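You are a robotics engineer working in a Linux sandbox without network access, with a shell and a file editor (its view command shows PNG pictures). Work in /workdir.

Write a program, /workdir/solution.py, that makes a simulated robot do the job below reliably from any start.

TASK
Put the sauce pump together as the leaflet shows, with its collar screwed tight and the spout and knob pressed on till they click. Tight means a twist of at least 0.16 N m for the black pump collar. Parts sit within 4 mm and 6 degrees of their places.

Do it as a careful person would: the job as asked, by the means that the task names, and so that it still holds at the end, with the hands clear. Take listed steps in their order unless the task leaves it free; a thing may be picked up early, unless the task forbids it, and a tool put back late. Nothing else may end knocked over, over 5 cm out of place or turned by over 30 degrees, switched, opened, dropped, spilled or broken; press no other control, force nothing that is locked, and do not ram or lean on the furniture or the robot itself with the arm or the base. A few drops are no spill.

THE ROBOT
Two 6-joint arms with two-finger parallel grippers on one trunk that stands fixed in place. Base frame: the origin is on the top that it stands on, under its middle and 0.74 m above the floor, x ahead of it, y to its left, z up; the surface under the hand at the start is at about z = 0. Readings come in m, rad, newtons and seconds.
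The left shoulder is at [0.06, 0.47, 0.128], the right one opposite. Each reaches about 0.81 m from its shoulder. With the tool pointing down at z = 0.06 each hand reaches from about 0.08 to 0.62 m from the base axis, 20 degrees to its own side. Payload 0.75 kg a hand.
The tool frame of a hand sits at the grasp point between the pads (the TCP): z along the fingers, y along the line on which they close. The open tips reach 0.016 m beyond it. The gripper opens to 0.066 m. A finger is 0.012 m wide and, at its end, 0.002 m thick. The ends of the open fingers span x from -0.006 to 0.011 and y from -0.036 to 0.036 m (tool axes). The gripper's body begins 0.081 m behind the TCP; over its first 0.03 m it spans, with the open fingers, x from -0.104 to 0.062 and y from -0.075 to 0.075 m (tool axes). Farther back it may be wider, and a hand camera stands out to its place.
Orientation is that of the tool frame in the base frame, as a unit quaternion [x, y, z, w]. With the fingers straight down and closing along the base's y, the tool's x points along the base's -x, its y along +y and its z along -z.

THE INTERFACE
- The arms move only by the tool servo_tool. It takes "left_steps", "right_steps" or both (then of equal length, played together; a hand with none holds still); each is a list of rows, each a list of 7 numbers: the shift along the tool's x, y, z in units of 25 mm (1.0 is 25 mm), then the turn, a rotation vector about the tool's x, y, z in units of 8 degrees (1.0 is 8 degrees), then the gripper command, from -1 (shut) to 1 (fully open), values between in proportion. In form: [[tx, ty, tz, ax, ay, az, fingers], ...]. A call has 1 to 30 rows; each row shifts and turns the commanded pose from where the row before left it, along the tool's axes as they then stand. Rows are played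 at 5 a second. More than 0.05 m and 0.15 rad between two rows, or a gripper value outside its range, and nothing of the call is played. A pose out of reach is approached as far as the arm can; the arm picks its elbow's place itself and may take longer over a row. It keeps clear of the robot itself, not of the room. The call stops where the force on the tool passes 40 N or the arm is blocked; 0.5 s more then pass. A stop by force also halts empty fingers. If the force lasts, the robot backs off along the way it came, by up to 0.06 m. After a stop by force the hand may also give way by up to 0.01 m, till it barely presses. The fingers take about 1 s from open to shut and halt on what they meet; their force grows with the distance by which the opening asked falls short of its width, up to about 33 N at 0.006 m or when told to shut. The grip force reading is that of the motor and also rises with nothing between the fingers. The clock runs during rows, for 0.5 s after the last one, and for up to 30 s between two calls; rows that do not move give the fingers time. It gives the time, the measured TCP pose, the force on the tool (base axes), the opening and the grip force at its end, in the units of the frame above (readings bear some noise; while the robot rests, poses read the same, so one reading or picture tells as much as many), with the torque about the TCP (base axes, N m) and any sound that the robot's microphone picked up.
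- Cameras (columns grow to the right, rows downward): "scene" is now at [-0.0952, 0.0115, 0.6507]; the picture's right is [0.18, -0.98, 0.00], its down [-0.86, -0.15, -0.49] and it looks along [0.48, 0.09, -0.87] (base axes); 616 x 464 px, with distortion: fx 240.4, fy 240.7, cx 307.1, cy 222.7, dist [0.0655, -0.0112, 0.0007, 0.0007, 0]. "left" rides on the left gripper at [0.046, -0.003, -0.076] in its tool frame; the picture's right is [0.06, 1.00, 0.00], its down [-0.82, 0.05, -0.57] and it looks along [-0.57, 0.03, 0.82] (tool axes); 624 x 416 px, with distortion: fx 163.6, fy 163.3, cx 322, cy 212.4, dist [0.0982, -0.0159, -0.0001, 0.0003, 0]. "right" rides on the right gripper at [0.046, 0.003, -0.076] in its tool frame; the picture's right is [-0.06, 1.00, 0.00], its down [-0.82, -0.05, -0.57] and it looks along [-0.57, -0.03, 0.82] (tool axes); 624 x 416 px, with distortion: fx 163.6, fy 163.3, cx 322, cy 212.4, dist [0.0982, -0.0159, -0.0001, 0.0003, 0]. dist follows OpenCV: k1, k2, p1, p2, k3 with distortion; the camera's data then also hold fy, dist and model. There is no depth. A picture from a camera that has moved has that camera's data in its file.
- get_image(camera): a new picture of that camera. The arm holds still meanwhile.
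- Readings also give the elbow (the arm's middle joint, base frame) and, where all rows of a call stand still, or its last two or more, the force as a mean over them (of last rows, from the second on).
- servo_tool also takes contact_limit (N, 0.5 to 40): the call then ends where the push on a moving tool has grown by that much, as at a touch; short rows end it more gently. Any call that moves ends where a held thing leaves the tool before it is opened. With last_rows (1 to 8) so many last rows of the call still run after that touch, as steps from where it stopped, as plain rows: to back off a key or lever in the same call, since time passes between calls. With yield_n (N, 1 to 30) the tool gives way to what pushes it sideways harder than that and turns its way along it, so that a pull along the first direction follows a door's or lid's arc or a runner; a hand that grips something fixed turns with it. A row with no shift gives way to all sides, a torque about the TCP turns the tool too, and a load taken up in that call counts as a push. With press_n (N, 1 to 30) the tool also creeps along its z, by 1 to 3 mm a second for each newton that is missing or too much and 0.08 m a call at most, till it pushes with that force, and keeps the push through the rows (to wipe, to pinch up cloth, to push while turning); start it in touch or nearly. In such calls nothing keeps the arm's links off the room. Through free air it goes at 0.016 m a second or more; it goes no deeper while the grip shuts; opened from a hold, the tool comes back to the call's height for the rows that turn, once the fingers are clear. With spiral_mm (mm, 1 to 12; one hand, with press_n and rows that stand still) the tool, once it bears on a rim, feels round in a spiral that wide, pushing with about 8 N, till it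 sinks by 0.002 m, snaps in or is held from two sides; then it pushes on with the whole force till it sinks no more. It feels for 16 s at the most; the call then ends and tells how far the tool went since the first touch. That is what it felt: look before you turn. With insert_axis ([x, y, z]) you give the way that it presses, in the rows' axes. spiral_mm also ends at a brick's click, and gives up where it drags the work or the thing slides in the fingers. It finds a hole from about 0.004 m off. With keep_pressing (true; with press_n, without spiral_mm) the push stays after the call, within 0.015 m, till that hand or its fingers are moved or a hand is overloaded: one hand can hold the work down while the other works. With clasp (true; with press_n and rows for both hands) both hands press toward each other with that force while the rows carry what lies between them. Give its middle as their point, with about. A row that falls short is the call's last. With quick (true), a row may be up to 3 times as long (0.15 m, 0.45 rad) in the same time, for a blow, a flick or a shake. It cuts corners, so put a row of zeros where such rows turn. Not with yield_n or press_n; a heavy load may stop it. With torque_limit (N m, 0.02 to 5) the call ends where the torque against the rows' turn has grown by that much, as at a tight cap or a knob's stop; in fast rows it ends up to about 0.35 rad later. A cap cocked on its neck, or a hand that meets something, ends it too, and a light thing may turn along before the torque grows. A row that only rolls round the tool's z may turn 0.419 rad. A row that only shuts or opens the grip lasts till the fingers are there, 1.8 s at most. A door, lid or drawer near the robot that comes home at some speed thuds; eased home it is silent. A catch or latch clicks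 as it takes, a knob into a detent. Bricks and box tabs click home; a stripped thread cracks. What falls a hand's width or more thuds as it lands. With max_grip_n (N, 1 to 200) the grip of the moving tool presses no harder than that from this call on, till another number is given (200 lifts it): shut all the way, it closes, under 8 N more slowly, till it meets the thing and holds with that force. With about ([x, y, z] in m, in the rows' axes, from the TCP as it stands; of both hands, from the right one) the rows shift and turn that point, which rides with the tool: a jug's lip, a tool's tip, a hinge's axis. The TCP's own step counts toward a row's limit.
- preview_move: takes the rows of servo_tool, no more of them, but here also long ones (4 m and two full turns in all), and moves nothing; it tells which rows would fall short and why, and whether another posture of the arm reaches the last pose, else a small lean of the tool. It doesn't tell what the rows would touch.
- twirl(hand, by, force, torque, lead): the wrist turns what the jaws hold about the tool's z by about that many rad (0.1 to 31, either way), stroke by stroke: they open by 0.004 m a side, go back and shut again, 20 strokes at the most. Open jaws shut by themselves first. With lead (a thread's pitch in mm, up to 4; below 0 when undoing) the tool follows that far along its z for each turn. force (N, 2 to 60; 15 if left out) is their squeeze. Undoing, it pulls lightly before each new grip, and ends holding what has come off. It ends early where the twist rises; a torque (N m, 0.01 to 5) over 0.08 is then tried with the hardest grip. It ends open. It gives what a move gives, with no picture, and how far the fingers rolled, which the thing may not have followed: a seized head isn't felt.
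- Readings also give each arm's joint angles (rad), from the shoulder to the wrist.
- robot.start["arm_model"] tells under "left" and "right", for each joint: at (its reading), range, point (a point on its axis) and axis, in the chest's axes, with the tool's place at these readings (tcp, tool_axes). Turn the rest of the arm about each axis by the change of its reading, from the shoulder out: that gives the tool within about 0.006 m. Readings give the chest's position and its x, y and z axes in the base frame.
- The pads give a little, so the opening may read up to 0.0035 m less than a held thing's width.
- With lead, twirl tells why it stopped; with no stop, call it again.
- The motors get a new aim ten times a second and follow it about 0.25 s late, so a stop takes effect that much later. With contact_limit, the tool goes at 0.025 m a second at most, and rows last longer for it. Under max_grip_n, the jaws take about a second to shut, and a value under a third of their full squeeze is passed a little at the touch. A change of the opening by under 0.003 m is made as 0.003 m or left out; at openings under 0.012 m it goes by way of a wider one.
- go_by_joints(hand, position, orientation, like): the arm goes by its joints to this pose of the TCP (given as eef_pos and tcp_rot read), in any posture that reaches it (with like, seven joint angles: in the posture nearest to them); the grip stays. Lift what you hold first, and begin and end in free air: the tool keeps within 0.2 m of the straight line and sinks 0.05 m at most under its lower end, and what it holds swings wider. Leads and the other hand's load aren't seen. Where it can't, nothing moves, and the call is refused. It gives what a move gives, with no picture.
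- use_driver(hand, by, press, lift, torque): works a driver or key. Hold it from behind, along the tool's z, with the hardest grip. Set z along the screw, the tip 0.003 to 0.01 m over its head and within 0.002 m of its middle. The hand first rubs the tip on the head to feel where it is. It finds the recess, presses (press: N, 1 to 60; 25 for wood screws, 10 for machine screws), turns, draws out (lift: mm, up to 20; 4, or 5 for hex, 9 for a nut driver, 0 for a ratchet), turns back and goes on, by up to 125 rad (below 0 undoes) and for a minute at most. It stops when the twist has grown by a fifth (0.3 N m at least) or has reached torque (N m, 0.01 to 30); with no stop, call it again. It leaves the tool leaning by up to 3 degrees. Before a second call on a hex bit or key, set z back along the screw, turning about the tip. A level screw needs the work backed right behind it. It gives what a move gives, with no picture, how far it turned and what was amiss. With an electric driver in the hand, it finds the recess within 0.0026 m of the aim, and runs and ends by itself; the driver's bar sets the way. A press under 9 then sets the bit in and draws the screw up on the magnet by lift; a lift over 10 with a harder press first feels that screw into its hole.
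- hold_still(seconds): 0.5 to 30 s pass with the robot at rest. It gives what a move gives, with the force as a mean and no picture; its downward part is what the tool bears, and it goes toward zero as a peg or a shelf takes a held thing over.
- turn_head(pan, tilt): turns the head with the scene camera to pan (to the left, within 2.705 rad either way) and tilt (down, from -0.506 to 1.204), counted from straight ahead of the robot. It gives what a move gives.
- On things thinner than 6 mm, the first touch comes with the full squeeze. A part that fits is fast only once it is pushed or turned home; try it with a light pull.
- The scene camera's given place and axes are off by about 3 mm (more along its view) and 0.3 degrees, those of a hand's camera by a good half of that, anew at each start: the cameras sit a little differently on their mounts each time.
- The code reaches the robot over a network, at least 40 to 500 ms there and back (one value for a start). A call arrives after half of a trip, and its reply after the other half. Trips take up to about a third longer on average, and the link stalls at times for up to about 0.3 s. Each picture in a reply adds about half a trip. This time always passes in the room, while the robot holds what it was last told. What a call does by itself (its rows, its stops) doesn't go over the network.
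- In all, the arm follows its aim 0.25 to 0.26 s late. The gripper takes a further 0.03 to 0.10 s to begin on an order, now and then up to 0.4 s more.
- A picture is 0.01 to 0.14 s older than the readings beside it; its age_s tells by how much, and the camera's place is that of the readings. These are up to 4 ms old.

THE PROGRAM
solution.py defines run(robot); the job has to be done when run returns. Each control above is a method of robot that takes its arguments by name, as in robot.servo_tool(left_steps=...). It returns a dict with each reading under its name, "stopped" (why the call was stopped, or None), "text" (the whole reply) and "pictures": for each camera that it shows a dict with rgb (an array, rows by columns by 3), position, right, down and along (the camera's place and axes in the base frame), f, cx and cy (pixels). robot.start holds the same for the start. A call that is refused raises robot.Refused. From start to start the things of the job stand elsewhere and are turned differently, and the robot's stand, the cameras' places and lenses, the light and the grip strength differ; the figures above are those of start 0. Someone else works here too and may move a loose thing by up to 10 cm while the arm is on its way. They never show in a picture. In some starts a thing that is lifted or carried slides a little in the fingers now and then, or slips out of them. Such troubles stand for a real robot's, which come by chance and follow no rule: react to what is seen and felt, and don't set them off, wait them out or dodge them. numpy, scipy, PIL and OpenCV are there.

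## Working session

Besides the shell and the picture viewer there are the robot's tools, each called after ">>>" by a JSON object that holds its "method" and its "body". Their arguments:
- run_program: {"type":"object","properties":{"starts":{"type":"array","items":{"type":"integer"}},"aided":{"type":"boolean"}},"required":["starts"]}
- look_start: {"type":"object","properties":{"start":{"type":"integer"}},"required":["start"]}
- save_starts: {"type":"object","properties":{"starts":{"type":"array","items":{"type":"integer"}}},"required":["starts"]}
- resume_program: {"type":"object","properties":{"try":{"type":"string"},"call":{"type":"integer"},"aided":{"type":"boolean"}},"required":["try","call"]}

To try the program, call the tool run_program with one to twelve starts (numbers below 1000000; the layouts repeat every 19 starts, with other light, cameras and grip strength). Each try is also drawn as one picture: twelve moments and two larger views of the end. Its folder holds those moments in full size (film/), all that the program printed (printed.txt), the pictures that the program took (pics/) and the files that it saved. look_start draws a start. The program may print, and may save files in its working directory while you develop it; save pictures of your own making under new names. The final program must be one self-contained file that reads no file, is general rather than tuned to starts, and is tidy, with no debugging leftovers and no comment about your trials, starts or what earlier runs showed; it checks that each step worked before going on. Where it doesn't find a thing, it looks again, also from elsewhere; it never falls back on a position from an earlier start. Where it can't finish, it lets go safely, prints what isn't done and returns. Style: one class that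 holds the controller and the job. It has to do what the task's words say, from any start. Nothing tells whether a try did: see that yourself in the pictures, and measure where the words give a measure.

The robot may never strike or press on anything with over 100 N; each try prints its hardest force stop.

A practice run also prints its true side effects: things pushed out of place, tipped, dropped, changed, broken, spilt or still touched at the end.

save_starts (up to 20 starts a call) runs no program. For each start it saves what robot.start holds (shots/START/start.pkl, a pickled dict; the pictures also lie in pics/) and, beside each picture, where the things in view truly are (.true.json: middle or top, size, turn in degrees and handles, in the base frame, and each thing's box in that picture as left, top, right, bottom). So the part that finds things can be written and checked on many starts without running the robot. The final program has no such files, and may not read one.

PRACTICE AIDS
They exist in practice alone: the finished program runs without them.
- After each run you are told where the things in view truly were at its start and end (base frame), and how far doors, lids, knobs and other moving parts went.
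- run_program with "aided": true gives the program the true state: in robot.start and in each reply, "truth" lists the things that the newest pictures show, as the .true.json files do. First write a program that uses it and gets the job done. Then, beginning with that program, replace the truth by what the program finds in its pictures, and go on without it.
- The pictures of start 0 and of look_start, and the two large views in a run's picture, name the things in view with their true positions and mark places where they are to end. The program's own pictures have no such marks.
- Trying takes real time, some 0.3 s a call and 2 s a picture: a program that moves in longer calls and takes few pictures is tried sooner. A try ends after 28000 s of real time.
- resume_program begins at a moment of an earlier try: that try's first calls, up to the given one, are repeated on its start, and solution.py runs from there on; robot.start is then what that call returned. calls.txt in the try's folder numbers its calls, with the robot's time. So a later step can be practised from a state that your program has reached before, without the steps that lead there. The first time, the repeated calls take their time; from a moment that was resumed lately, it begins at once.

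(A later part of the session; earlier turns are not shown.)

```bash
cd /workdir && cat src/e_vision.py
```

```text
    # ----------------------------------------------------------------------------------- vision

    def shoot(self, camera):
        view = picture(camera, self.listen(self.robot.get_image(camera=camera))["pictures"][camera])
        if camera in SIDE:
            self.follow(camera, view.read @ inverse(self.anchors[view.eye]))
            view.mask = finger_mask(view, self.pose(view.eye, camera), self.readings[camera + "_gripper_width"])
        else:
            self.anchors[view.eye] = view.read
        view.balls = np.vstack([self.balls(hand, self.joints[hand]) for hand in SIDE if hand != camera])
        return view

    def balls(self, hand, joints, opening=None):
        opening = self.readings[hand + "_gripper_width"] if opening is None else opening
        return np.vstack([hand_balls(self.true_tool(hand, joints)[0], opening), arm_balls(hand, joints)])

    def in_sight(self, view, points, state=None, but=()):
        """Whether each point (base frame) shows in the picture, with nothing known in front of it."""
        camera = self.located(view.eye, state)[0]
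        eye, local = camera[:3, 3], mapped(inverse(camera), points)
        seen = (local[:, 2] > 0.015) & (np.hypot(local[:, 0], local[:, 1]) < 1.9 * local[:, 2])
        seen &= sample(view.mask, pixels(view, local), cv2.INTER_NEAREST, COVERED) != COVERED
        for name in (*self.known(), None):
            if name not in but and seen.any():
                back = inverse(self.located(name, state)[0])
                seen[seen] = ~blocked(SHAPES[name or "stand"], mapped(back, points[seen]), mapped(back, eye))
        rays, centres = points[seen] - eye, view.balls[:, :3] - eye
        lengths = np.linalg.norm(rays, axis=1)[:, None]
        along = (rays / lengths @ centres.T).clip(0, lengths)
        aside = (centres ** 2).sum(1) - 2 * along * (rays / lengths @ centres.T) + along ** 2
        seen[seen] = (aside > view.balls[:, 3] ** 2).all(1)
        return seen

    def marks(self, view, names, state):
        """The points on these things' edges that should show in the picture."""
        eye, count, parts = self.located(view.eye, state)[0][:3, 3], 10, []
        for index, name in enumerate(names):
            pose = self.located(name, state)[0]
            points, steps = edge_points(SHAPES[name], mapped(inverse(pose), eye), count)
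            parts.append((points, steps, np.full(len(points), index), mapped(pose, points)))
        points, steps, owners, world = map(np.concatenate, zip(*parts))
        seen = self.in_sight(view, world, state)
        return Bag(names=names, points=points[seen], steps=steps[seen], owners=owners[seen],
                   edges=np.flatnonzero(seen) // count)

    def projected(self, view, marks, state):
        """Where the marks show, their normals and weights, and how they move with their things' poses."""
        camera, camera_rates = self.located(view.eye, state)
        located = [self.located(name, state) for name in marks.names]
        poses = np.array([inverse(camera) @ pose for pose, _ in located])
        axes = poses[marks.owners, :3, :3]
        local = np.einsum("nij,nj->ni", axes, marks.points) + poses[marks.owners, :3, 3]
        places = pixels(view, local)
        slopes = np.stack([pixels(view, local + 1e-5 * axes[..., k]) - places for k in range(3)], -1) / 1e-5
        along = np.einsum("nij,nj->ni", slopes, marks.steps)
        lengths = np.linalg.norm(along, axis=1) + 1e-9
        return Bag(places=places, normals=along[:, ::-1] * [1, -1] / lengths[:, None], weights=np.minimum(lengths / 4, 1),
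                   slopes=np.concatenate([slopes, np.cross(marks.points[:, None], slopes)], -1),
                   scales=view.focal[0] / np.linalg.norm(local, axis=1),
                   rates=np.array([adjoint(inverse(pose)) @ (rates - camera_rates) for pose, rates in located]))

    def guesses(self, view, marks, cov):
        """Changes of the state, as likely as cov says, that lay the marks on edges of the picture."""
        shown = self.projected(view, marks, self.state)
        values, vectors = np.linalg.eigh(cov)
        root = vectors * np.sqrt(values.clip(0))
        moves = np.einsum("nij,njk->nik", shown.slopes, (shown.rates @ root)[marks.owners])
        basis = np.linalg.eigh(np.einsum("n,nij,nik->jk", shown.weights, moves, moves, optimize=True))[1][:, :-8:-1]
        moves = (moves @ basis).astype(np.float32)
        squares = (moves ** 2).sum(1)
        reach = np.sqrt(shown.weights @ squares ** 2 / (shown.weights @ squares + 1e-9)) + 1e-3
        if reach.max() < 1.3:
            return []
        crowd = self.random.normal(0, 1.3, (2500, len(reach))) * (reach > 0.5)
        pull = 0.004 * np.sqrt(shown.weights.sum())
        for blur in (4, 2.5, 2.5, 1.5, 1.5, 1, 1):
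            if blur > 1.5 * reach.max():
                continue
            places = shown.places.astype(np.float32) + np.tensordot(crowd.astype(np.float32), moves, (1, 2))
            scores = edge_match(view, blur, places, shown.normals) @ shown.weights - pull * (crowd ** 2).sum(1)
            best = distinct(crowd * reach, scores, 1.3 * blur, 30)
            leaders, crowd = crowd[best], np.repeat(crowd[best], 30, axis=0)
            crowd += self.random.normal(size=crowd.shape) * np.minimum(0.5 * blur / reach, 0.4) * (reach > 0.5)
            crowd[::30] = leaders
        return list(leaders[:5] @ (root @ basis).T)

    def refined(self, view, names, cov, step, wide=2.0):
        """Fits the things to the picture's edges from a guessed step of the state (an iterated Kalman update)."""
        marks = self.marks(view, names, self.state + step)
        count, edges = len(names), np.unique(marks.edges, return_inverse=True)[1]
        member = np.eye(count)[marks.owners]
        same_edge = np.eye(edges.max(initial=0) + 1)[edges]
        gain, shares, surety = np.zeros((6 * count, 6 * count)), np.zeros(count), np.zeros(count)
        pulls = np.zeros(6 * count)
        rates = np.zeros((6 * count, len(step)))
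        for width in (wide, 0.65 * wide, 0.8, 0.8) if len(edges) else ():
            shown = self.projected(view, marks, self.state + step)
            rates = shown.rates.reshape(6 * count, -1)
            slopes = np.einsum("nk,ni,nij->nkj", member, shown.normals, shown.slopes).reshape(len(edges), -1)
            peaks = edge_peaks(view, shown.places, shown.normals, 2.5 * width + 1)
            prior, start = rates @ cov @ rates.T, slopes @ (rates @ step)
            bias = 0.25 ** 2 + (shown.scales * np.array([SHAPES[name].blur for name in names])[marks.owners]) ** 2
            offsets = np.zeros(len(edges))
            for _ in range(4):
                found, sure = nearest_edges(peaks, offsets, width)
                weights = shown.weights * sure / (0.7 * width) ** 2
                # The points of one edge share an error of the model, so they count as less than their sum.
                shared = same_edge.T @ (slopes * weights[:, None])
                total = same_edge.T @ weights + same_edge.sum(0) / (same_edge.T @ bias)
                weighted = weights[:, None] * (slopes - same_edge @ (shared / total[:, None]))
                information = weighted.T @ slopes
                solved = np.linalg.solve(np.eye(6 * count) + information @ prior,
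                                         np.c_[weighted.T @ (found + start), information])
                pulls, gain = solved[:, 0], solved[:, 1:]
                offsets = slopes @ (prior @ pulls) - start
            step = cov @ (rates.T @ pulls)
            shares, surety = member.T @ shown.weights, member.T @ (shown.weights * sure)
        strain = pulls @ rates @ step
        return Bag(step=step, cov=cov, rates=rates, gain=gain, score=(surety - 0.35 * shares).sum() - 0.15 * strain,
                   shares=dict(zip(names, shares)), sure=dict(zip(names, surety / (shares + 1e-9))))

    def fitted(self, view, names, cov):
        marks = self.marks(view, names, self.state)
        steps = [np.zeros_like(self.state)] + (self.guesses(view, marks, cov) if len(marks.points) > 8 else [])
        return max((self.refined(view, names, cov, step) for step in steps), key=lambda fit: fit.score)

    def accept(self, fit):
        spill = fit.cov @ fit.rates.T
        cov = fit.cov - spill @ fit.gain @ spill.T
        self.state, self.cov = self.state + fit.step, (cov + cov.T) / 2

    def hue(self, view, name, state, unseen=0):
        """How well the picture's colours suit a thing: from -1 to 1, or unseen where they do not show."""
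        pose, camera, votes = self.located(name, state)[0], self.located(view.eye, state)[0], [[], []]
        for colour, sign, points, inner in SHAPES[name].spots:
            points = mapped(pose, points)
            seen = self.in_sight(view, points, state, [name] * int(inner))
            if seen.mean() > 0.3:
                places = pixels(view, mapped(inverse(camera), points[seen]))
                votes[sign < 0].append(sign * sample(colour_map(view, colour), places).mean())
        return min(np.mean(votes[0] or unseen), min(votes[1], default=1) + 0.5)

    def judged(self, view, fit):
        """Adds to a fit, for each thing that shows enough of itself, how surely it is there (0 to 1)."""
        fit.verdicts = {name: sure + 0.3 * min(self.hue(view, name, self.state + fit.step), 0) * SHAPES[name].vivid
                        for name, sure in fit.sure.items() if fit.shares[name] > 6}
        return fit

    def support(self, name, *fits):
        """How well these fits bear out where a thing is, with all that it carries (nan: it does not show)."""
        votes = [(fit.verdicts[kin], fit.shares[kin]) for fit in fits for kin in self.family(name) if kin in fit.verdicts]
        return np.average([verdict for verdict, _ in votes], weights=[share for _, share in votes]) if votes else np.nan

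    def refitted(self, view, fit, name):
        """The fit, or a clearly better one in which this thing has moved. A held part may have swung between the pads."""
        start = anchor = self.anchors[name]
        for swing in SWINGS if self.parents[name] == self.parents[view.eye] in SIDE else [0]:
            if not swing or self.support(name, fit) < CERTAIN + 0.04:
                self.anchors[name] = frame(PAD, turn(1, swing)) @ frame(-PAD) @ start
                other = self.judged(view, self.fitted(view, self.known(), self.loosened(name)))
                if (other.score > fit.score + 2 + 0.04 * sum(other.shares[kin] for kin in self.family(name))
                        and not self.support(name, other) < self.support(name, fit) + 0.03):
                    fit, anchor = other, self.anchors[name]
        self.anchors[name] = anchor
        return fit

    def look(self, camera, *watched):
        """Takes a picture and learns from it; watched things are also sought a little way off."""
        view = self.shoot(camera)
        names, view.verdicts = self.known(), {}
        if not names:
            return view
        fit = self.judged(view, self.fitted(view, names, self.cov))
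        for name in watched:
            # What has been fitted stays put, and what should be hidden must not be drawn onto other edges.
            if name in names and name not in self.done and (self.parents[name] == camera or self.support(name, fit) >= 0):
                fit = self.refitted(view, fit, name)
        view.verdicts, view.shares = fit.verdicts, fit.shares
        trusted = [name for name in names if view.verdicts.get(name, 0) > SURE]
        for name in trusted:
            self.merits[name] = max(self.merits[name], view.verdicts[name])
        if trusted:
            self.accept(self.refined(view, trusted, fit.cov, fit.step))
        if camera not in SIDE:
            poses = {name: self.pose(name, view.eye) for name in names if view.verdicts.get(name, 1) > SURE}
            self.album.append(Bag(read=view.read, tones=view.tones, poses=poses))
        return view

    def news(self, view, name):
        """Marks as stale what the head's picture shares with those from before this thing was lost, but for the thing itself."""
        change = np.full(view.mask.shape, 99, np.float32)
        for old in self.album:
            if name in old.poses and np.allclose(old.read, view.read, atol=3e-4):
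                difference = cv2.GaussianBlur(np.abs(cv2.GaussianBlur(view.tones - old.tones, (0, 0), 0.8)).mean(2), (0, 0), 1.5)
                skin = np.vstack([mapped(old.poses[kin], SHAPES[kin].skin) for kin in self.family(name) if kin in old.poses])
                cv2.fillPoly(difference, [cv2.convexHull(pixels(view, skin).round().astype(np.int32))], 99)
                change = np.minimum(change, difference)
        view.mask[cv2.dilate(change, np.ones((7, 7))) < 5] = STALE
        view.maps.clear()
        return view

    def sightings(self, view, root, rest, near):
        """Poses on the table at which a thing, resting in this way, would best explain the picture."""
        camera = self.pose(view.eye)
        eye, back = camera[:3, 3], inverse(camera).astype(np.float32)
        family = [(SHAPES[name], rest @ self.pose(name, root)) for name in self.family(root)]
        skin = np.vstack([mapped(pose, model.skin) for model, pose in family])
        foot, top, size = skin[:, 2].min(), skin[:, 2].max(), np.abs(skin[:, :2]).max()
        blur = 1.5 if size < 0.15 else 2.5
        pace = 2.3 * blur * (eye[2] + 0.03) / view.focal[0]
        spots = np.mgrid[-0.4:0.8:pace, -0.7:0.7:pace, :1].reshape(3, -1).T
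        spots = spots[np.linalg.norm(spots[:, :2] - near[:2], axis=1) < near[2]]
        spots = spots[np.any([self.in_sight(view, spots + z * UP, but=self.family(root)) for z in (foot + 0.01, top)], axis=0)]
        spots = spots[self.gap(spots + (foot + 0.02) * UP, self.family(root)) > 0.008]
        if not len(spots):
            return []
        bearings = np.arctan2(*(spots - eye).T[1::-1])
        distance = np.median(np.linalg.norm((spots - eye)[:, :2], axis=1))
        period = 2 * np.pi if len(family) > 1 or abs(rest[2, 2]) < 0.99 else SHAPES[root].period
        rows = []
        for aspect in np.arange(0, period + 1e-3, min(pace / size, 15 * DEG)):
            local_eye = turn(2, -aspect) @ [-distance, 0, eye[2]]
            cos, sin = (wave(bearings + aspect).astype(np.float32)[:, None] for wave in (np.cos, np.sin))

            def shown(points):
                x, y, z = points.T.astype(np.float32)
                world = np.stack([cos * x - sin * y, sin * x + cos * y, z + 0 * cos], -1)
                return pixels(view, mapped(back, world + spots[:, None].astype(np.float32)))

            def facing(points):
                return ~np.any([blocked(model, mapped(inverse(pose), points), mapped(inverse(pose), local_eye))
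                                for model, pose in family], axis=0)

            edges = [(mapped(pose, points), steps @ pose[:3, :3].T) for model, pose in family
                     for points, steps in [edge_points(model, mapped(inverse(pose), local_eye), 8)]]
            points, steps = map(np.vstack, zip(*edges))
            lengths = np.cumsum(np.linalg.norm(steps, axis=1) * facing(points))
            chosen = np.searchsorted(lengths, (np.arange(48) + 0.5) / 48 * lengths[-1])
            places = shown(points[chosen])
            along = shown(points[chosen] + steps[chosen]) - places
            normals = along[..., ::-1] * [1, -1] / (np.linalg.norm(along, axis=-1, keepdims=True) + 1e-6)
            scores = edge_match(view, blur, places, normals).mean(1) * blur / 1.5
            for colour, sign, points, inner in SHAPES[root].spots:
                points = mapped(rest, points)
                points = points[inner | facing(points)]
                votes = sign * sample(colour_map(view, colour), shown(points)).mean(1) if len(points) else -sign
                scores += 0.06 * (1 + SHAPES[root].vivid) * (votes - 1)
            best = np.argsort(-scores)[:40]
            rows.append(np.c_[scores[best], spots[best, :2], bearings[best] + aspect])
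        rows = np.vstack(rows)
        keys = np.c_[rows[:, 1:3] / pace, 4 * np.cos(rows[:, 3]) * (period > 0), 4 * np.sin(rows[:, 3]) * (period > 0)]
        return [(None, frame((x, y, 0), turn(2, yaw)) @ rest) for _, x, y, yaw in rows[distinct(keys, rows[:, 0], 1.6, 20)]]

    def possible(self, name, pose):
        """Whether a thing could have this pose without being sunk in others or passing through their walls."""
        skin, family = mapped(pose, SHAPES[name].skin), self.family(name)
        walled = [blocked(SHAPES[other], points, points.mean(0)).mean() for other in self.known() if other not in family
                  for points in [mapped(inverse(self.pose(other)), skin)]]
        return self.gap(skin, family).min() > -0.006 and max(walled, default=0) < 0.15

    def candidates(self, view, name, places, doubt):
        """Fits a thing to the picture from each of these places (parent, anchor), and gives its merit there."""
        saved, family, model, rows = self.snapshot(), self.family(name), SHAPES[name], []
        for parent, anchor in places:
            for wide in (2.0 + 2 * (name == "leaflet"), 1.5):
                self.put(name, parent, anchor, spread(0, 0))
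                fit = self.refined(view, family, self.loosened(name, doubt), 0 * self.state, wide)
                anchor = anchor @ twist(fit.step[self.slots[name]])
            sure = sum(fit.sure[kin] * fit.shares[kin] for kin in family) / (sum(fit.shares.values()) + 2)
            hue = self.hue(view, name, self.state + fit.step, -model.vivid) if model.spots else 1
            if parent or self.possible(name, anchor):
                rows.append(Bag(merit=sure + 0.15 * (1 + model.vivid) * (hue - 1),
                                parent=parent, anchor=anchor, doubt=doubt, view=view))
        self.restore(saved)
        return sorted(rows, key=lambda row: -row.merit)

    def adopt(self, name, found):
        """Takes a candidate as the place of a thing on the table."""
        self.merits[name] = found.merit
        self.put(name, None, found.anchor, spread(0, 0))
        self.accept(self.refined(found.view, self.family(name), self.loosened(name), 0 * self.state))

    def find(self, view, name):
        """Seeks a thing on the table, round its last place and the same way round if it had one.
        If it is not found, all stays as it was."""
        trace = self.traces.get(name)
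        if trace is None:
            places = self.sightings(view, name, np.eye(4), WORKTOP)
        else:
            places = self.sightings(view, name, shifted(trace, trace[:3, 3] * [-1, -1, 0]), (*trace[:2, 3], 0.14))
            places = [place for place in places if name not in TWO_FACED or place[1][:3, 0] @ trace[:3, 0] > 0]
        for found in self.candidates(view, name, places, NUDGE)[:1]:
            if found.merit > max(FOUND, self.merits[name]):
                self.adopt(name, found)

    def turn_round(self, view, name):
        """Corrects a thing that a close picture shows to stand the other way round."""
        kept, turned = (self.candidates(view, name, [(None, self.pose(name) @ frame(axes=turn(2, yaw)))], NUDGE)
                        for yaw in (0, np.pi))
        if kept and turned and turned[0].merit > max(LIKELY, kept[0].merit + 0.06):
            self.adopt(name, turned[0])

    def leads(self, view, name, near):
        """The likeliest places of a lost thing: in a place made for it, straight below or just above where it was,
        lying any way up on the table or on a ledge, or (in the wide view) leaning on a ledge."""
        model, trace = SHAPES[name], self.traces[name]
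        homes = [(seat.base, seat.anchor) for seat in self.seats(name)] if name in PARTS else []
        homes += [("holder", STOWED[name])] if name in STOWED else []
        groups = [([(base, anchor)], MISFIT) for base, anchor in homes if base in self.known()]
        groups.append(([(None, shifted(trace, -fall * UP)) for fall in np.arange(-0.024, trace[2, 3], 0.012)], TUMBLE))
        for rest in model.rests:
            places = self.sightings(view, name, rest, near)
            groups += [(places, SETTLE), (places, TUMBLE)] if name in PARTS else [(places, NUDGE)]
        for ledge, height in LEDGES.items():
            if name in PARTS and ledge in self.known() and np.linalg.norm(self.pose(ledge)[:2, 3] - near[:2]) < near[2]:
                top = (*self.pose(ledge)[:2, 3], SHAPES[ledge].radius + 0.02)
                groups += [(self.sightings(view, name, shifted(rest, height * UP), top)[:6], TUMBLE) for rest in model.rests]
                groups += [([place for slant in model.slants
                             for place in self.sightings(view, name, shifted(slant, rise * UP), top)[:3]], TUMBLE)
                           for rise in np.arange(0, height, 0.03) if near is WORKTOP]
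        leads = [lead for group in groups for lead in self.candidates(view, name, *group)[:3]]
        return sorted(leads, key=lambda lead: -lead.merit)[:16]

    def weigh(self, views, name, lead):
        """Fits a thing to several pictures, beginning at a lead, and notes how well they all bear it out."""
        saved, family = self.snapshot(), self.family(name)
        self.put(name, lead.parent, lead.anchor, spread(0, 0))
        self.cov = self.loosened(name, lead.doubt)
        self.accept(self.refined(lead.view, family, self.cov, 0 * self.state))
        for view in views[::-1]:
            if view is not lead.view:
                self.accept(self.fitted(view, family, self.cov))
        fits = [self.judged(view, self.refined(view, family, 0 * self.cov, 0 * self.state, 1.0)) for view in views]
        shares = np.minimum([sum(fit.shares.values()) for fit in fits], 30)
        lead.pose, lead.outcome, lead.shown = self.pose(name), self.snapshot(), (shares > 12).sum()
        skin = mapped(lead.pose, SHAPES[name].skin)
        afloat = 0 if lead.parent else abs(np.minimum(self.gap(skin, family), skin[:, 2]).min())
        lead.middle = skin.mean(0)
        # Things seldom rest aslant, and what did not fall far still lies the same way up.
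        same = abs(lean_of(lead.pose) - lean_of(self.traces[name])) < 15 * DEG and 0.03 > self.traces[name][2, 3] - lead.pose[2, 3]
        lead.merit = (shares @ np.nan_to_num([self.support(name, fit) for fit in fits]) / (shares.sum() + 6)
                      - 20 * max(afloat - 0.004, 0) - 0.04 * (lead.doubt is TUMBLE) + 0.04 * same)
        self.restore(saved)

    def ranked(self, views, name, leads):
        """The leads that all these pictures bear out best, without doubles."""
        for lead in leads:
            self.weigh(views, name, lead)
        keys = np.array([np.r_[lead.middle / 0.01, 5 * lead.pose[:3, 2], lead.pose[:3, 0] * SHAPES[name].period] for lead in leads])
        return [leads[index] for index in distinct(keys, np.array([lead.merit for lead in leads]), 1, 6)]

    def gap(self, points, but=()):
        """How far each point lies from the things (all but these) and from the robot's stand."""
        return np.min([clearance(SHAPES[name or "stand"], mapped(inverse(self.pose(name)), points))
                       for name in (*self.known(), None) if name is None or name not in but], axis=0)
```

```bash
cd /workdir && cat src/f_motion.py src/g_plan.py
```

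```text
    # ----------------------------------------------------------------------------------- motion

    def play(self, hand, aims):
        """Sends the motors' aim through these poses, five a second."""
        poses = [self.aims[hand]]
        for aim in aims:
            step = (untwist(inverse(poses[-1]) @ aim) / spread(48, 8.4)).reshape(2, 3)
            count = int(np.linalg.norm(step, axis=1).max()) + 1
            poses += [between(poses[-1], aim, (row + 1) / count) for row in range(count)]
        rows = [[*(untwist(inverse(a) @ b) / spread(25, 8)).tolist(), float(2 * self.grips[hand] / FULL_OPENING - 1)]
                for a, b in zip(poses, poses[1:])]
        for first in range(0, len(rows), 30):
            reply = self.robot.servo_tool(**{hand + "_steps": rows[first:first + 30]})
            self.aims[hand] = poses[min(first + 30, len(rows))]
            self.note(reply)
            if reply["stopped"] or "out of reach" in reply["text"]:
                self.lose_aim(hand)
            if reply["stopped"]:
                break
        return reply

    def aim_for(self, hand, joints, force=None):
        """The aim that holds the joints at these angles against sag and friction, pressing down with a force (N).
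        The friction turns round wherever a joint's way does."""
        wish = joints + self.trims[hand]
        if force is None:
            self.ways[hand] = np.clip(self.ways[hand] + (wish - self.wishes[hand]) / 0.0015, -1, 1)
        self.wishes[hand] = wish
        return chain(hand, wish + servo_offset(hand, joints, self.load(hand) - (force or 0) / 9.81, self.ways[hand]))[0]

    def lose_aim(self, hand):
        """After the robot has moved the aim by itself, it is known only roughly."""
        self.astray.add(hand)
        self.ways[hand][:] = self.trims[hand][:] = 0
        self.wishes[hand] = self.joints[hand]
        self.aims[hand] = self.aim_for(hand, self.joints[hand])

    def regain_aim(self, hand):
        """Sets the aim outright, where the tool hangs in free air."""
        self.lose_aim(hand)
        aim = self.aims[hand]
        self.note(self.robot.go_by_joints(hand=hand, position=aim[:3, 3].tolist(),
                                          orientation=Rotation.from_matrix(aim[:3, :3]).as_quat().tolist(),
                                          like=np.insert(self.joints[hand], 2, 0).tolist()))
        self.astray.discard(hand)

    def glide(self, hand, path, speed, free=True):
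        """Moves through joint angles, aiming ahead by the sag and friction. In free air, what is missed trims the aim."""
        path = np.array(path)
        tools = [chain(hand, joints)[0] for joints in path]
        steps = np.array([untwist(inverse(a) @ b) for a, b in zip(tools, tools[1:])])
        turning = min(0.45, 4.5 * speed)
        times = np.r_[0, np.cumsum(np.max([np.linalg.norm(steps[:, :3], axis=1) / speed,
                                           np.linalg.norm(steps[:, 3:], axis=1) / turning,
                                           np.abs(np.diff(path, axis=0)).max(1) / 0.6], axis=0))]
        shares = np.linspace(0, 1, int(5 * times[-1]) + 3)
        shares = (shares - np.sin(2 * np.pi * shares) / (4 * np.pi)) * times[-1]
        path = np.array([np.interp(shares, times, column) for column in path.T]).T
        aims = [self.aim_for(hand, joints) for joints in path[1:]]
        reply = self.play(hand, aims + aims[-1:])
        if free and (reply["stopped"] or np.linalg.norm((tools[-1] - self.read_pose(hand))[:3, 3]) > 0.018):
            self.lose_aim(hand)
            raise Trouble(f"the {hand} arm was held up on its way")
        if free:
            self.trims[hand] += np.clip(path[-1] - self.joints[hand], -0.02, 0.02)
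        return reply

    def straight(self, hand, start, end):
        """Joint angles along a straight move of the tool, or None where it leaves the arm's reach."""
        step = untwist(inverse(start) @ end)
        count = int(max(np.linalg.norm(step[:3]) / 0.01, np.linalg.norm(step[3:]) / 0.08)) + 2
        path = [self.joints_for(hand, start @ twist(step * share), 0.04) for share in np.linspace(0, 1, count)]
        if any(joints is None for joints in path) or np.abs(np.diff(path, axis=0)).max() > 0.5:
            return None
        return path

    def slide(self, hand, tool, speed=0.04, start=None):
        """Moves the tool straight to a pose; through free air, unless it goes on from an earlier goal (start)."""
        path = self.straight(hand, self.pose(hand) if start is None else start, tool)
        if path is None:
            raise Trouble(f"a pose is out of the {hand} arm's reach")
        return self.glide(hand, path, speed, start is None)

    def steer(self, hand, tool):
        """Trims the aim by a share of what the tool lies off this pose."""
        joints = self.joints_for(hand, tool, 0.1)
        if joints is not None:
            self.trims[hand] += 0.45 * np.clip(joints - self.joints[hand], -0.01, 0.01)

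    def stir(self, hand, tool, part, radius, wiggle):
        """Moves a part that bears on a rim round in a level spiral, turning it to and fro, till it drops in."""
        top = self.pose(hand)[2, 3]
        for half in range(6):
            angles = (half + np.linspace(0, 1, 13)) * np.pi
            moves = [frame(radius * angle / (6 * np.pi) * turn(2, angle)[:, 0], turn(2, wiggle * np.sin(2.5 * angle)))
                     for angle in angles]
            tools = [frame(part[:3, 3]) @ move @ frame(-part[:3, 3]) @ tool for move in moves]
            self.trace(hand, tools, 0.007)
            if top - self.pose(hand)[2, 3] > 0.0018:
                break
        self.trace(hand, [tools[-1], tool], 0.007)

    def trace(self, hand, tools, speed, free=False):
        """Moves through poses that lie close together."""
        path = [self.joints_for(hand, tool, 0.06) for tool in tools]
        if any(joints is None for joints in path):
            raise Trouble(f"a pose is out of the {hand} arm's reach")
        return self.glide(hand, path, speed, free)

    def bear(self, hand, force, tool=None):
        """Presses straight down with this force (N), at a pose or where the tool stands."""
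        aim = self.aim_for(hand, self.joints[hand] if tool is None else self.joints_for(hand, tool, 0.1), force)
        return self.play(hand, [between(self.aims[hand], aim, share) for share in (0.25, 0.5, 0.75, 1, 1, 1)])

    def twist_on(self, hand):
        """The twist (N m) against a clockwise turn about the vertical, from the wrist's last motor."""
        axis = self.read_pose(hand)[:3, 2]
        return np.dot(self.readings[hand + "_torque"], axis) / axis[2]

    def room(self, hand, path, opening=None, carried=None, but=()):
        """The least gap between an arm, with what it carries (name, pose in the tool), and the rest, along a path."""
        rows = []
        for joints in path:
            balls = self.balls(hand, joints, opening)
            if carried:
                skin = mapped(self.true_tool(hand, joints)[0] @ carried[1], SHAPES[carried[0]].skin)
                balls = np.vstack([balls, np.c_[skin, np.zeros(len(skin))]])
            rows.append(balls)
        balls = np.vstack(rows)
        gaps = self.gap(balls[:, :3], (*but, carried and carried[0]))
        if None not in but:
            gaps = np.minimum(gaps, balls[:, 2])
        return (gaps - balls[:, 3]).reshape(len(rows), -1).min(1)

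    def travel(self, hand, tool):
        """Goes to a pose by a way that keeps clear of everything."""
        if hand in self.astray:
            self.regain_aim(hand)
        name, start, goal = self.held(hand), self.joints[hand], self.joints_for(hand, tool, 0.04)
        if goal is None:
            raise Trouble(f"a pose is out of the {hand} arm's reach")
        carried = name and (name, self.pose(name, hand))
        opening = max(self.grips[hand], self.readings[hand + "_gripper_width"])
        ends = self.room(hand, [start, goal], opening, carried)

        def raised(pose, by, back):
            return self.straight(hand, pose, shifted(pose, by * UP - back * pose[:3, 2])) if by + back else []

        def ways():
            lifts = [(0, 0), (0.04, 0), (0, 0.04), (0.09, 0), (0.05, 0.05), (0.16, 0), (0.1, 0.08)]
            outs, ins = ([(sum(lift), path) for lift in lifts for path in [raised(pose, *lift)] if path is not None]
                         for pose in (self.pose(hand), tool))
            pairs = sorted(((a + b, out, into[::-1]) for a, out in outs for b, into in ins), key=lambda pair: pair[0])
            for _, out, into in pairs:
                yield [start, *out, *into, goal]
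            for _ in range(150):
                _, out, into = pairs[self.random.integers(len(pairs))]
                via = (start + goal) / 2 + self.random.normal([0, -0.25, 0, 0, -0.1, 0], [0.4, 0.3, 0.3, 0.3, 0.3, 0.6])
                yield [start, *out, np.clip(via, LOWEST, HIGHEST), *into, goal]

        best = (np.inf, None)
        for count, way in enumerate(ways()):
            path = [start] + [joints for a, b in zip(way, way[1:])
                              for joints in np.linspace(a, b, int(np.abs(b - a).max() / 0.05) + 2)[1:]]
            tools = np.array([self.true_tool(hand, joints)[0] for joints in path])
            wanted = np.min([gap - 0.001 + 0.15 * np.linalg.norm((tools - end)[:, :3, 3], axis=1)
                             for gap, end in zip(ends, tools[[0, -1]])], axis=0).clip(None, 0.03)
            shortfall = ((wanted - self.room(hand, path, opening, carried)) / (wanted.clip(0) + 0.004)).max()
            if name:
                # A part that is carried aslant may swing in the fingers.
                leans = [lean_of(tool @ carried[1]) for tool in tools]
                shortfall = max(shortfall, min(0.8, (max(leans) - max(leans[0], leans[-1]) - 10 * DEG) / (25 * DEG)))
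            best = min(best, (shortfall, path), key=lambda pair: pair[0])
            if best[0] < min(0.05 + 0.01 * count, 0.5):
                break
        if best[0] > 0.85:
            raise Trouble(f"no clear way was found for the {hand} arm")
        self.glide(hand, best[1], 0.1 if name else 0.14)

    def squeeze(self, hand, opening):
        """Sets the fingers, and gives the opening that they come to."""
        self.grips[hand] = opening
        self.play(hand, [self.aims[hand]] * 7)
        return self.readings[hand + "_gripper_width"]

    def park(self, hand):
        """Takes a hand out of the way of the other, and out of the scene camera's view."""
        rest = frame((0.26, 0.5 * SIDE[hand], 0.33), pointing(0, 0))
        if np.linalg.norm(self.pose(hand)[:3, 3] - rest[:3, 3]) > 0.05:
            self.travel(hand, rest)

    # --------------------------------------------------------------------------------- planning

    def reach_cost(self, hand, tool, lift, opening=0.0):
        """How awkward it is to work at a pose, to rise from it and to back away from it (inf: impossible)."""
        over_table = (hand_balls(tool, opening) @ [0, 0, 1, -1]).min()
        if tool[2, 2] > 0.2 or over_table < -0.001:
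            return np.inf
        costs = []
        for pose in (tool, shifted(tool, lift * UP), tool @ frame(-STANDOFF * UP)):
            joints = self.joints_for(hand, pose)
            if joints is None:
                return np.inf
            near_limits = (1 - np.minimum(joints - LOWEST, HIGHEST - joints) / [0.3, 0.3, 0.4, 0.5, 0.3, 0.3]).clip(0)
            costs.append((near_limits ** 2).sum() + joints ** 2 @ [0, 0, 0, 0.2, 0, 0.02])
        return max(costs) + max(0, 1 - over_table / 0.003)

    def crowding_cost(self, hand, tool, lift, name, pose, own):
        """How near the arm comes to other things when it works on a part at this pose (inf: it would touch)."""
        opening, carried = PARTS[name].opening, (name, inverse(tool) @ pose)
        path = [self.joints_for(hand, shifted(tool, by * UP)) for by in (0, lift / 2, lift)]
        path += [self.joints_for(hand, tool @ frame(-by * UP)) for by in (STANDOFF / 2, STANDOFF)]
        if any(joints is None for joints in path) or self.room(hand, path, opening, but=[name]).min() < -0.001:
            return np.inf
        gap = min(self.room(hand, path, opening, but=[name, *own, None]).min(),
                  self.room(hand, path[2:3], opening, carried, but=[*own, None])[0] + 0.01)
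        return 2 * max(0, 1 - gap / 0.03) ** 2

    def placing(self, name, hand, grasp, goals):
        """The best of the goals for a part in this grasp, which matters less for a stopover. A round part may be spun at will."""
        bases, style = {goal.base: self.pose(goal.base) for goal in goals}, grasp_cost(name, grasp)
        options = [(self.reach_cost(hand, bases[goal.base] @ anchor @ grasp, goal.gates[0] + HOVER, PARTS[name].opening)
                    + goal.cost + (style if goal.base else min(style, 1 + 0.1 * style)), goal, anchor)
                   for goal in goals for spin in ([0] if SHAPES[name].period else HEADINGS)
                   for anchor in [goal.anchor @ frame(axes=turn(2, spin))]]
        best = Bag(cost=np.inf)
        for cost, goal, anchor in sorted(options, key=lambda option: option[0]):
            if cost < best.cost:
                pose = bases[goal.base] @ anchor
                cost += self.crowding_cost(hand, pose @ grasp, goal.gates[0] + HOVER, name, pose,
                                           self.family("well") if goal.base else [])
            if cost < best.cost:
                best = Bag(**{**vars(goal), "cost": cost, "anchor": anchor, "hand": hand})
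        return best

    def picking(self, name, parent, start, goals, placings):
        """The best hand and grasp to take a part from a pose to one of the goals. What these cost is kept in placings."""
        spec, own = PARTS[name], self.family(self.root(parent)) if parent else []
        lift, least = spec.gates[0] + HOVER if parent == spec.base else spec.lift, min(goal.cost for goal in goals)
        options = [(self.reach_cost(hand, start @ grasp, lift, spec.opening), grasp_cost(name, grasp), hand, grasp, key)
                   for grasp, key in grasps_of(name) for hand in SIDE]
        best = Bag(cost=np.inf)
        for cost, style, hand, grasp, key in sorted(options, key=lambda option: option[0] + option[1]):
            if cost + least + min(style, 1 + 0.1 * style) >= best.cost:
                continue
            if (hand, key) not in placings:
                placings[hand, key] = self.placing(name, hand, grasp, goals).cost
            cost += placings[hand, key]
            if cost < best.cost:
                cost += self.crowding_cost(hand, start @ grasp, lift, name, start, own)
            if cost < best.cost:
                best = Bag(cost=cost, hand=hand, grasp=grasp, lift=lift)
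        return best

    def plan(self, name, goals):
        """The best way to take a part to one of the goals; or, if it is held, the best goal."""
        parent = self.parents[name]
        if parent in SIDE:
            return self.placing(name, parent, self.pose(parent, name), goals)
        return self.picking(name, parent, self.pose(name), goals, {})

    def touch(self, name):
        """The hand that can best press on a part's top with its fingertips, and its pose in the part's frame."""
        pose = self.pose(name)
        options = [(self.reach_cost(hand, pose @ touch, HOVER) + 3 * (tilt - 15 * DEG) ** 2
                    + 0.1 * np.linalg.norm(untwist(inverse(self.pose(hand)) @ pose @ touch)), hand, touch)
                   for heading in HEADINGS for tilt in np.arange(1, 6) * 7.5 * DEG for hand in SIDE
                   for touch in [frame(SNAPPING[name] * UP, pointing(heading, tilt)) @ frame(-FINGERTIP)]]
        for cost, hand, touch in sorted(options, key=lambda option: option[0]):
            if cost + self.crowding_cost(hand, pose @ touch, HOVER, name, pose, self.family("well")) < np.inf:
                return hand, touch
        raise Trouble(f"neither hand can press on the {name}")

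    def vantage(self, places, views):
        """The first of these places that a hand's camera can see from above, and otherwise than in these views,
        with that hand and its pose. It keeps well over other things, since what is lost may lie on them."""
        hands = [hand for hand in SIDE if not self.held(hand)]
        for place in places:
            eyes = np.array([self.pose(view.eye)[:3, 3] - place for view in views])
            eyes /= np.linalg.norm(eyes, axis=1)[:, None]
            options = []
            for hand, heading, tilt, distance in product(hands, HEADINGS, (-0.4, -0.2, 0), (0.22, 0.27, 0.33)):
                ray = pointing(heading, tilt) @ turn(1, -42 * DEG) @ UP
                eye = place - distance * ray
                tool = frame(eye, pointing(heading, tilt)) @ frame(-self.anchors[EYES[hand]][:3, 3])
                cost = self.reach_cost(hand, tool, 0) + 6 * distance + 2 * max((eyes @ -ray).max(), 0.7)
                if cost < np.inf and tool[2, 3] > 0.16:
                    options.append((cost + 20 * max(0, 0.1 - self.gap(tool[None, :3, 3])[0]), hand, tool, eye))
            for _, hand, tool, eye in sorted(options, key=lambda option: option[0]):
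                in_view = self.gap(np.linspace(place, eye, 40)[6:]).min() > 0
                if in_view and self.room(hand, [self.joints_for(hand, tool)])[0] > 0.025:
                    return place, hand, tool
        raise Trouble("neither hand can look there")

    def stroke(self):
        """The hand and the run of grasps that turn the collar clockwise best."""
        pose, best = self.pose("collar"), (-np.inf, None, None)
        for hand in SIDE:
            for tilt in np.arange(0, 31, 6) * DEG:
                run = []
                for heading in np.arange(540, 0, -15) * DEG:
                    tool = pose @ grasp_of("collar", heading, tilt)
                    cost = self.reach_cost(hand, tool, 0) + 0.5 * tilt
                    if cost < np.inf:
                        cost += self.crowding_cost(hand, tool, 0, "collar", pose, self.family("well"))
                    joints = self.joints_for(hand, tool)
                    if cost == np.inf or run and np.abs(joints - run[-1][2]).max() > 0.5:
                        run = []
                    if cost < np.inf:
                        run = run[-14:] + [(heading, cost, joints)]
                    for first in range(len(run) - 2):
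                        merit = np.log(run[first][0] - heading) - 2 * max(cost for _, cost, _ in run[first:])
                        if merit > best[0]:
                            best = (merit, hand, [grasp_of("collar", angle, tilt)
                                                  for angle in np.arange(run[first][0], heading - DEG, -STROKE_STEP)])
        if best[1] is None:
            raise Trouble("neither hand can turn the collar")
        return best[1:]

    def seats(self, name):
        """Where a part belongs. The well takes the body either way round."""
        spec = PARTS[name]
        return [Bag(base=spec.base, anchor=frame(axes=turn(2, yaw)) @ spec.seat, gates=spec.gates, cost=0)
                for yaw in ((0, np.pi) if name == "body" else (0,))]

    def later_cost(self, anchor):
        """How awkward the later steps will be, if the body goes into the well this way round."""
        saved = self.snapshot()
        self.put("body", "well", anchor, spread(0, 0))
        barrel = mapped(self.pose("body"), PARTS["body"].grip)
        cost = 10 * max(0, min(np.linalg.norm((barrel - place)[:2]) for place in SHOULDER.values()) - 0.48)
        for name, spec in list(PARTS.items())[1:]:
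            if name in self.known():
                cost += min(self.plan(name, self.seats(name)).cost, 2 * AWKWARD)
            self.put(name, spec.base, spec.seat, spread(0, 0))
        self.restore(saved)
        return cost

    def stopovers(self, name, rest=np.eye(4)):
        """Free places on the table where a part can be set down, resting in this way."""
        spots = np.mgrid[0.14:0.4:0.02, -0.3:0.31:0.02, :1].reshape(3, -1).T
        goals = []
        for yaw in HEADINGS[::3] if SHAPES[name].period or abs(rest[2, 2]) < 0.99 else [0]:
            pose = frame(axes=turn(2, yaw)) @ rest
            skin = mapped(pose, SHAPES[name].skin)
            free = spots[self.gap((spots[:, None] + skin).reshape(-1, 3), [name]).reshape(len(spots), -1).min(1) > 0.035]
            for centre in (self.pose(name)[:3, 3], (0.2, 0, 0), (0.25, 0.25, 0), (0.25, -0.25, 0)) if len(free) else ():
                anchor = shifted(pose, free[np.argmin(np.linalg.norm(free - centre, axis=1))])
                goals.append(Bag(base=None, anchor=anchor, gates=[0.004], cost=0))
        return goals

    def goals(self, name):
        """The seats of a part and, as long as the way is awkward, stopovers at which it is ever less upright."""
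        goals = self.seats(name)
        if name == "body":
            later = [self.later_cost(seat.anchor) for seat in goals]
            for seat, cost in zip(goals, later):
                seat.cost = cost - min(later)
        for count, rest in enumerate(SHAPES[name].rests):
            if self.plan(name, goals).cost < AWKWARD * (1 + 6 * count):
                break
            stopovers, placings = self.stopovers(name, rest), {}
            for goal in stopovers:
                goal.cost = self.picking(name, None, goal.anchor, goals, placings).cost + 0.7 * AWKWARD
            goals += [goal for goal in stopovers if goal.cost < np.inf]
        return goals

    def chosen(self, name, goals):
        way = self.plan(name, goals)
        if way.cost == np.inf:
            raise Trouble(f"neither hand can take the {name} to its place")
        return way
```

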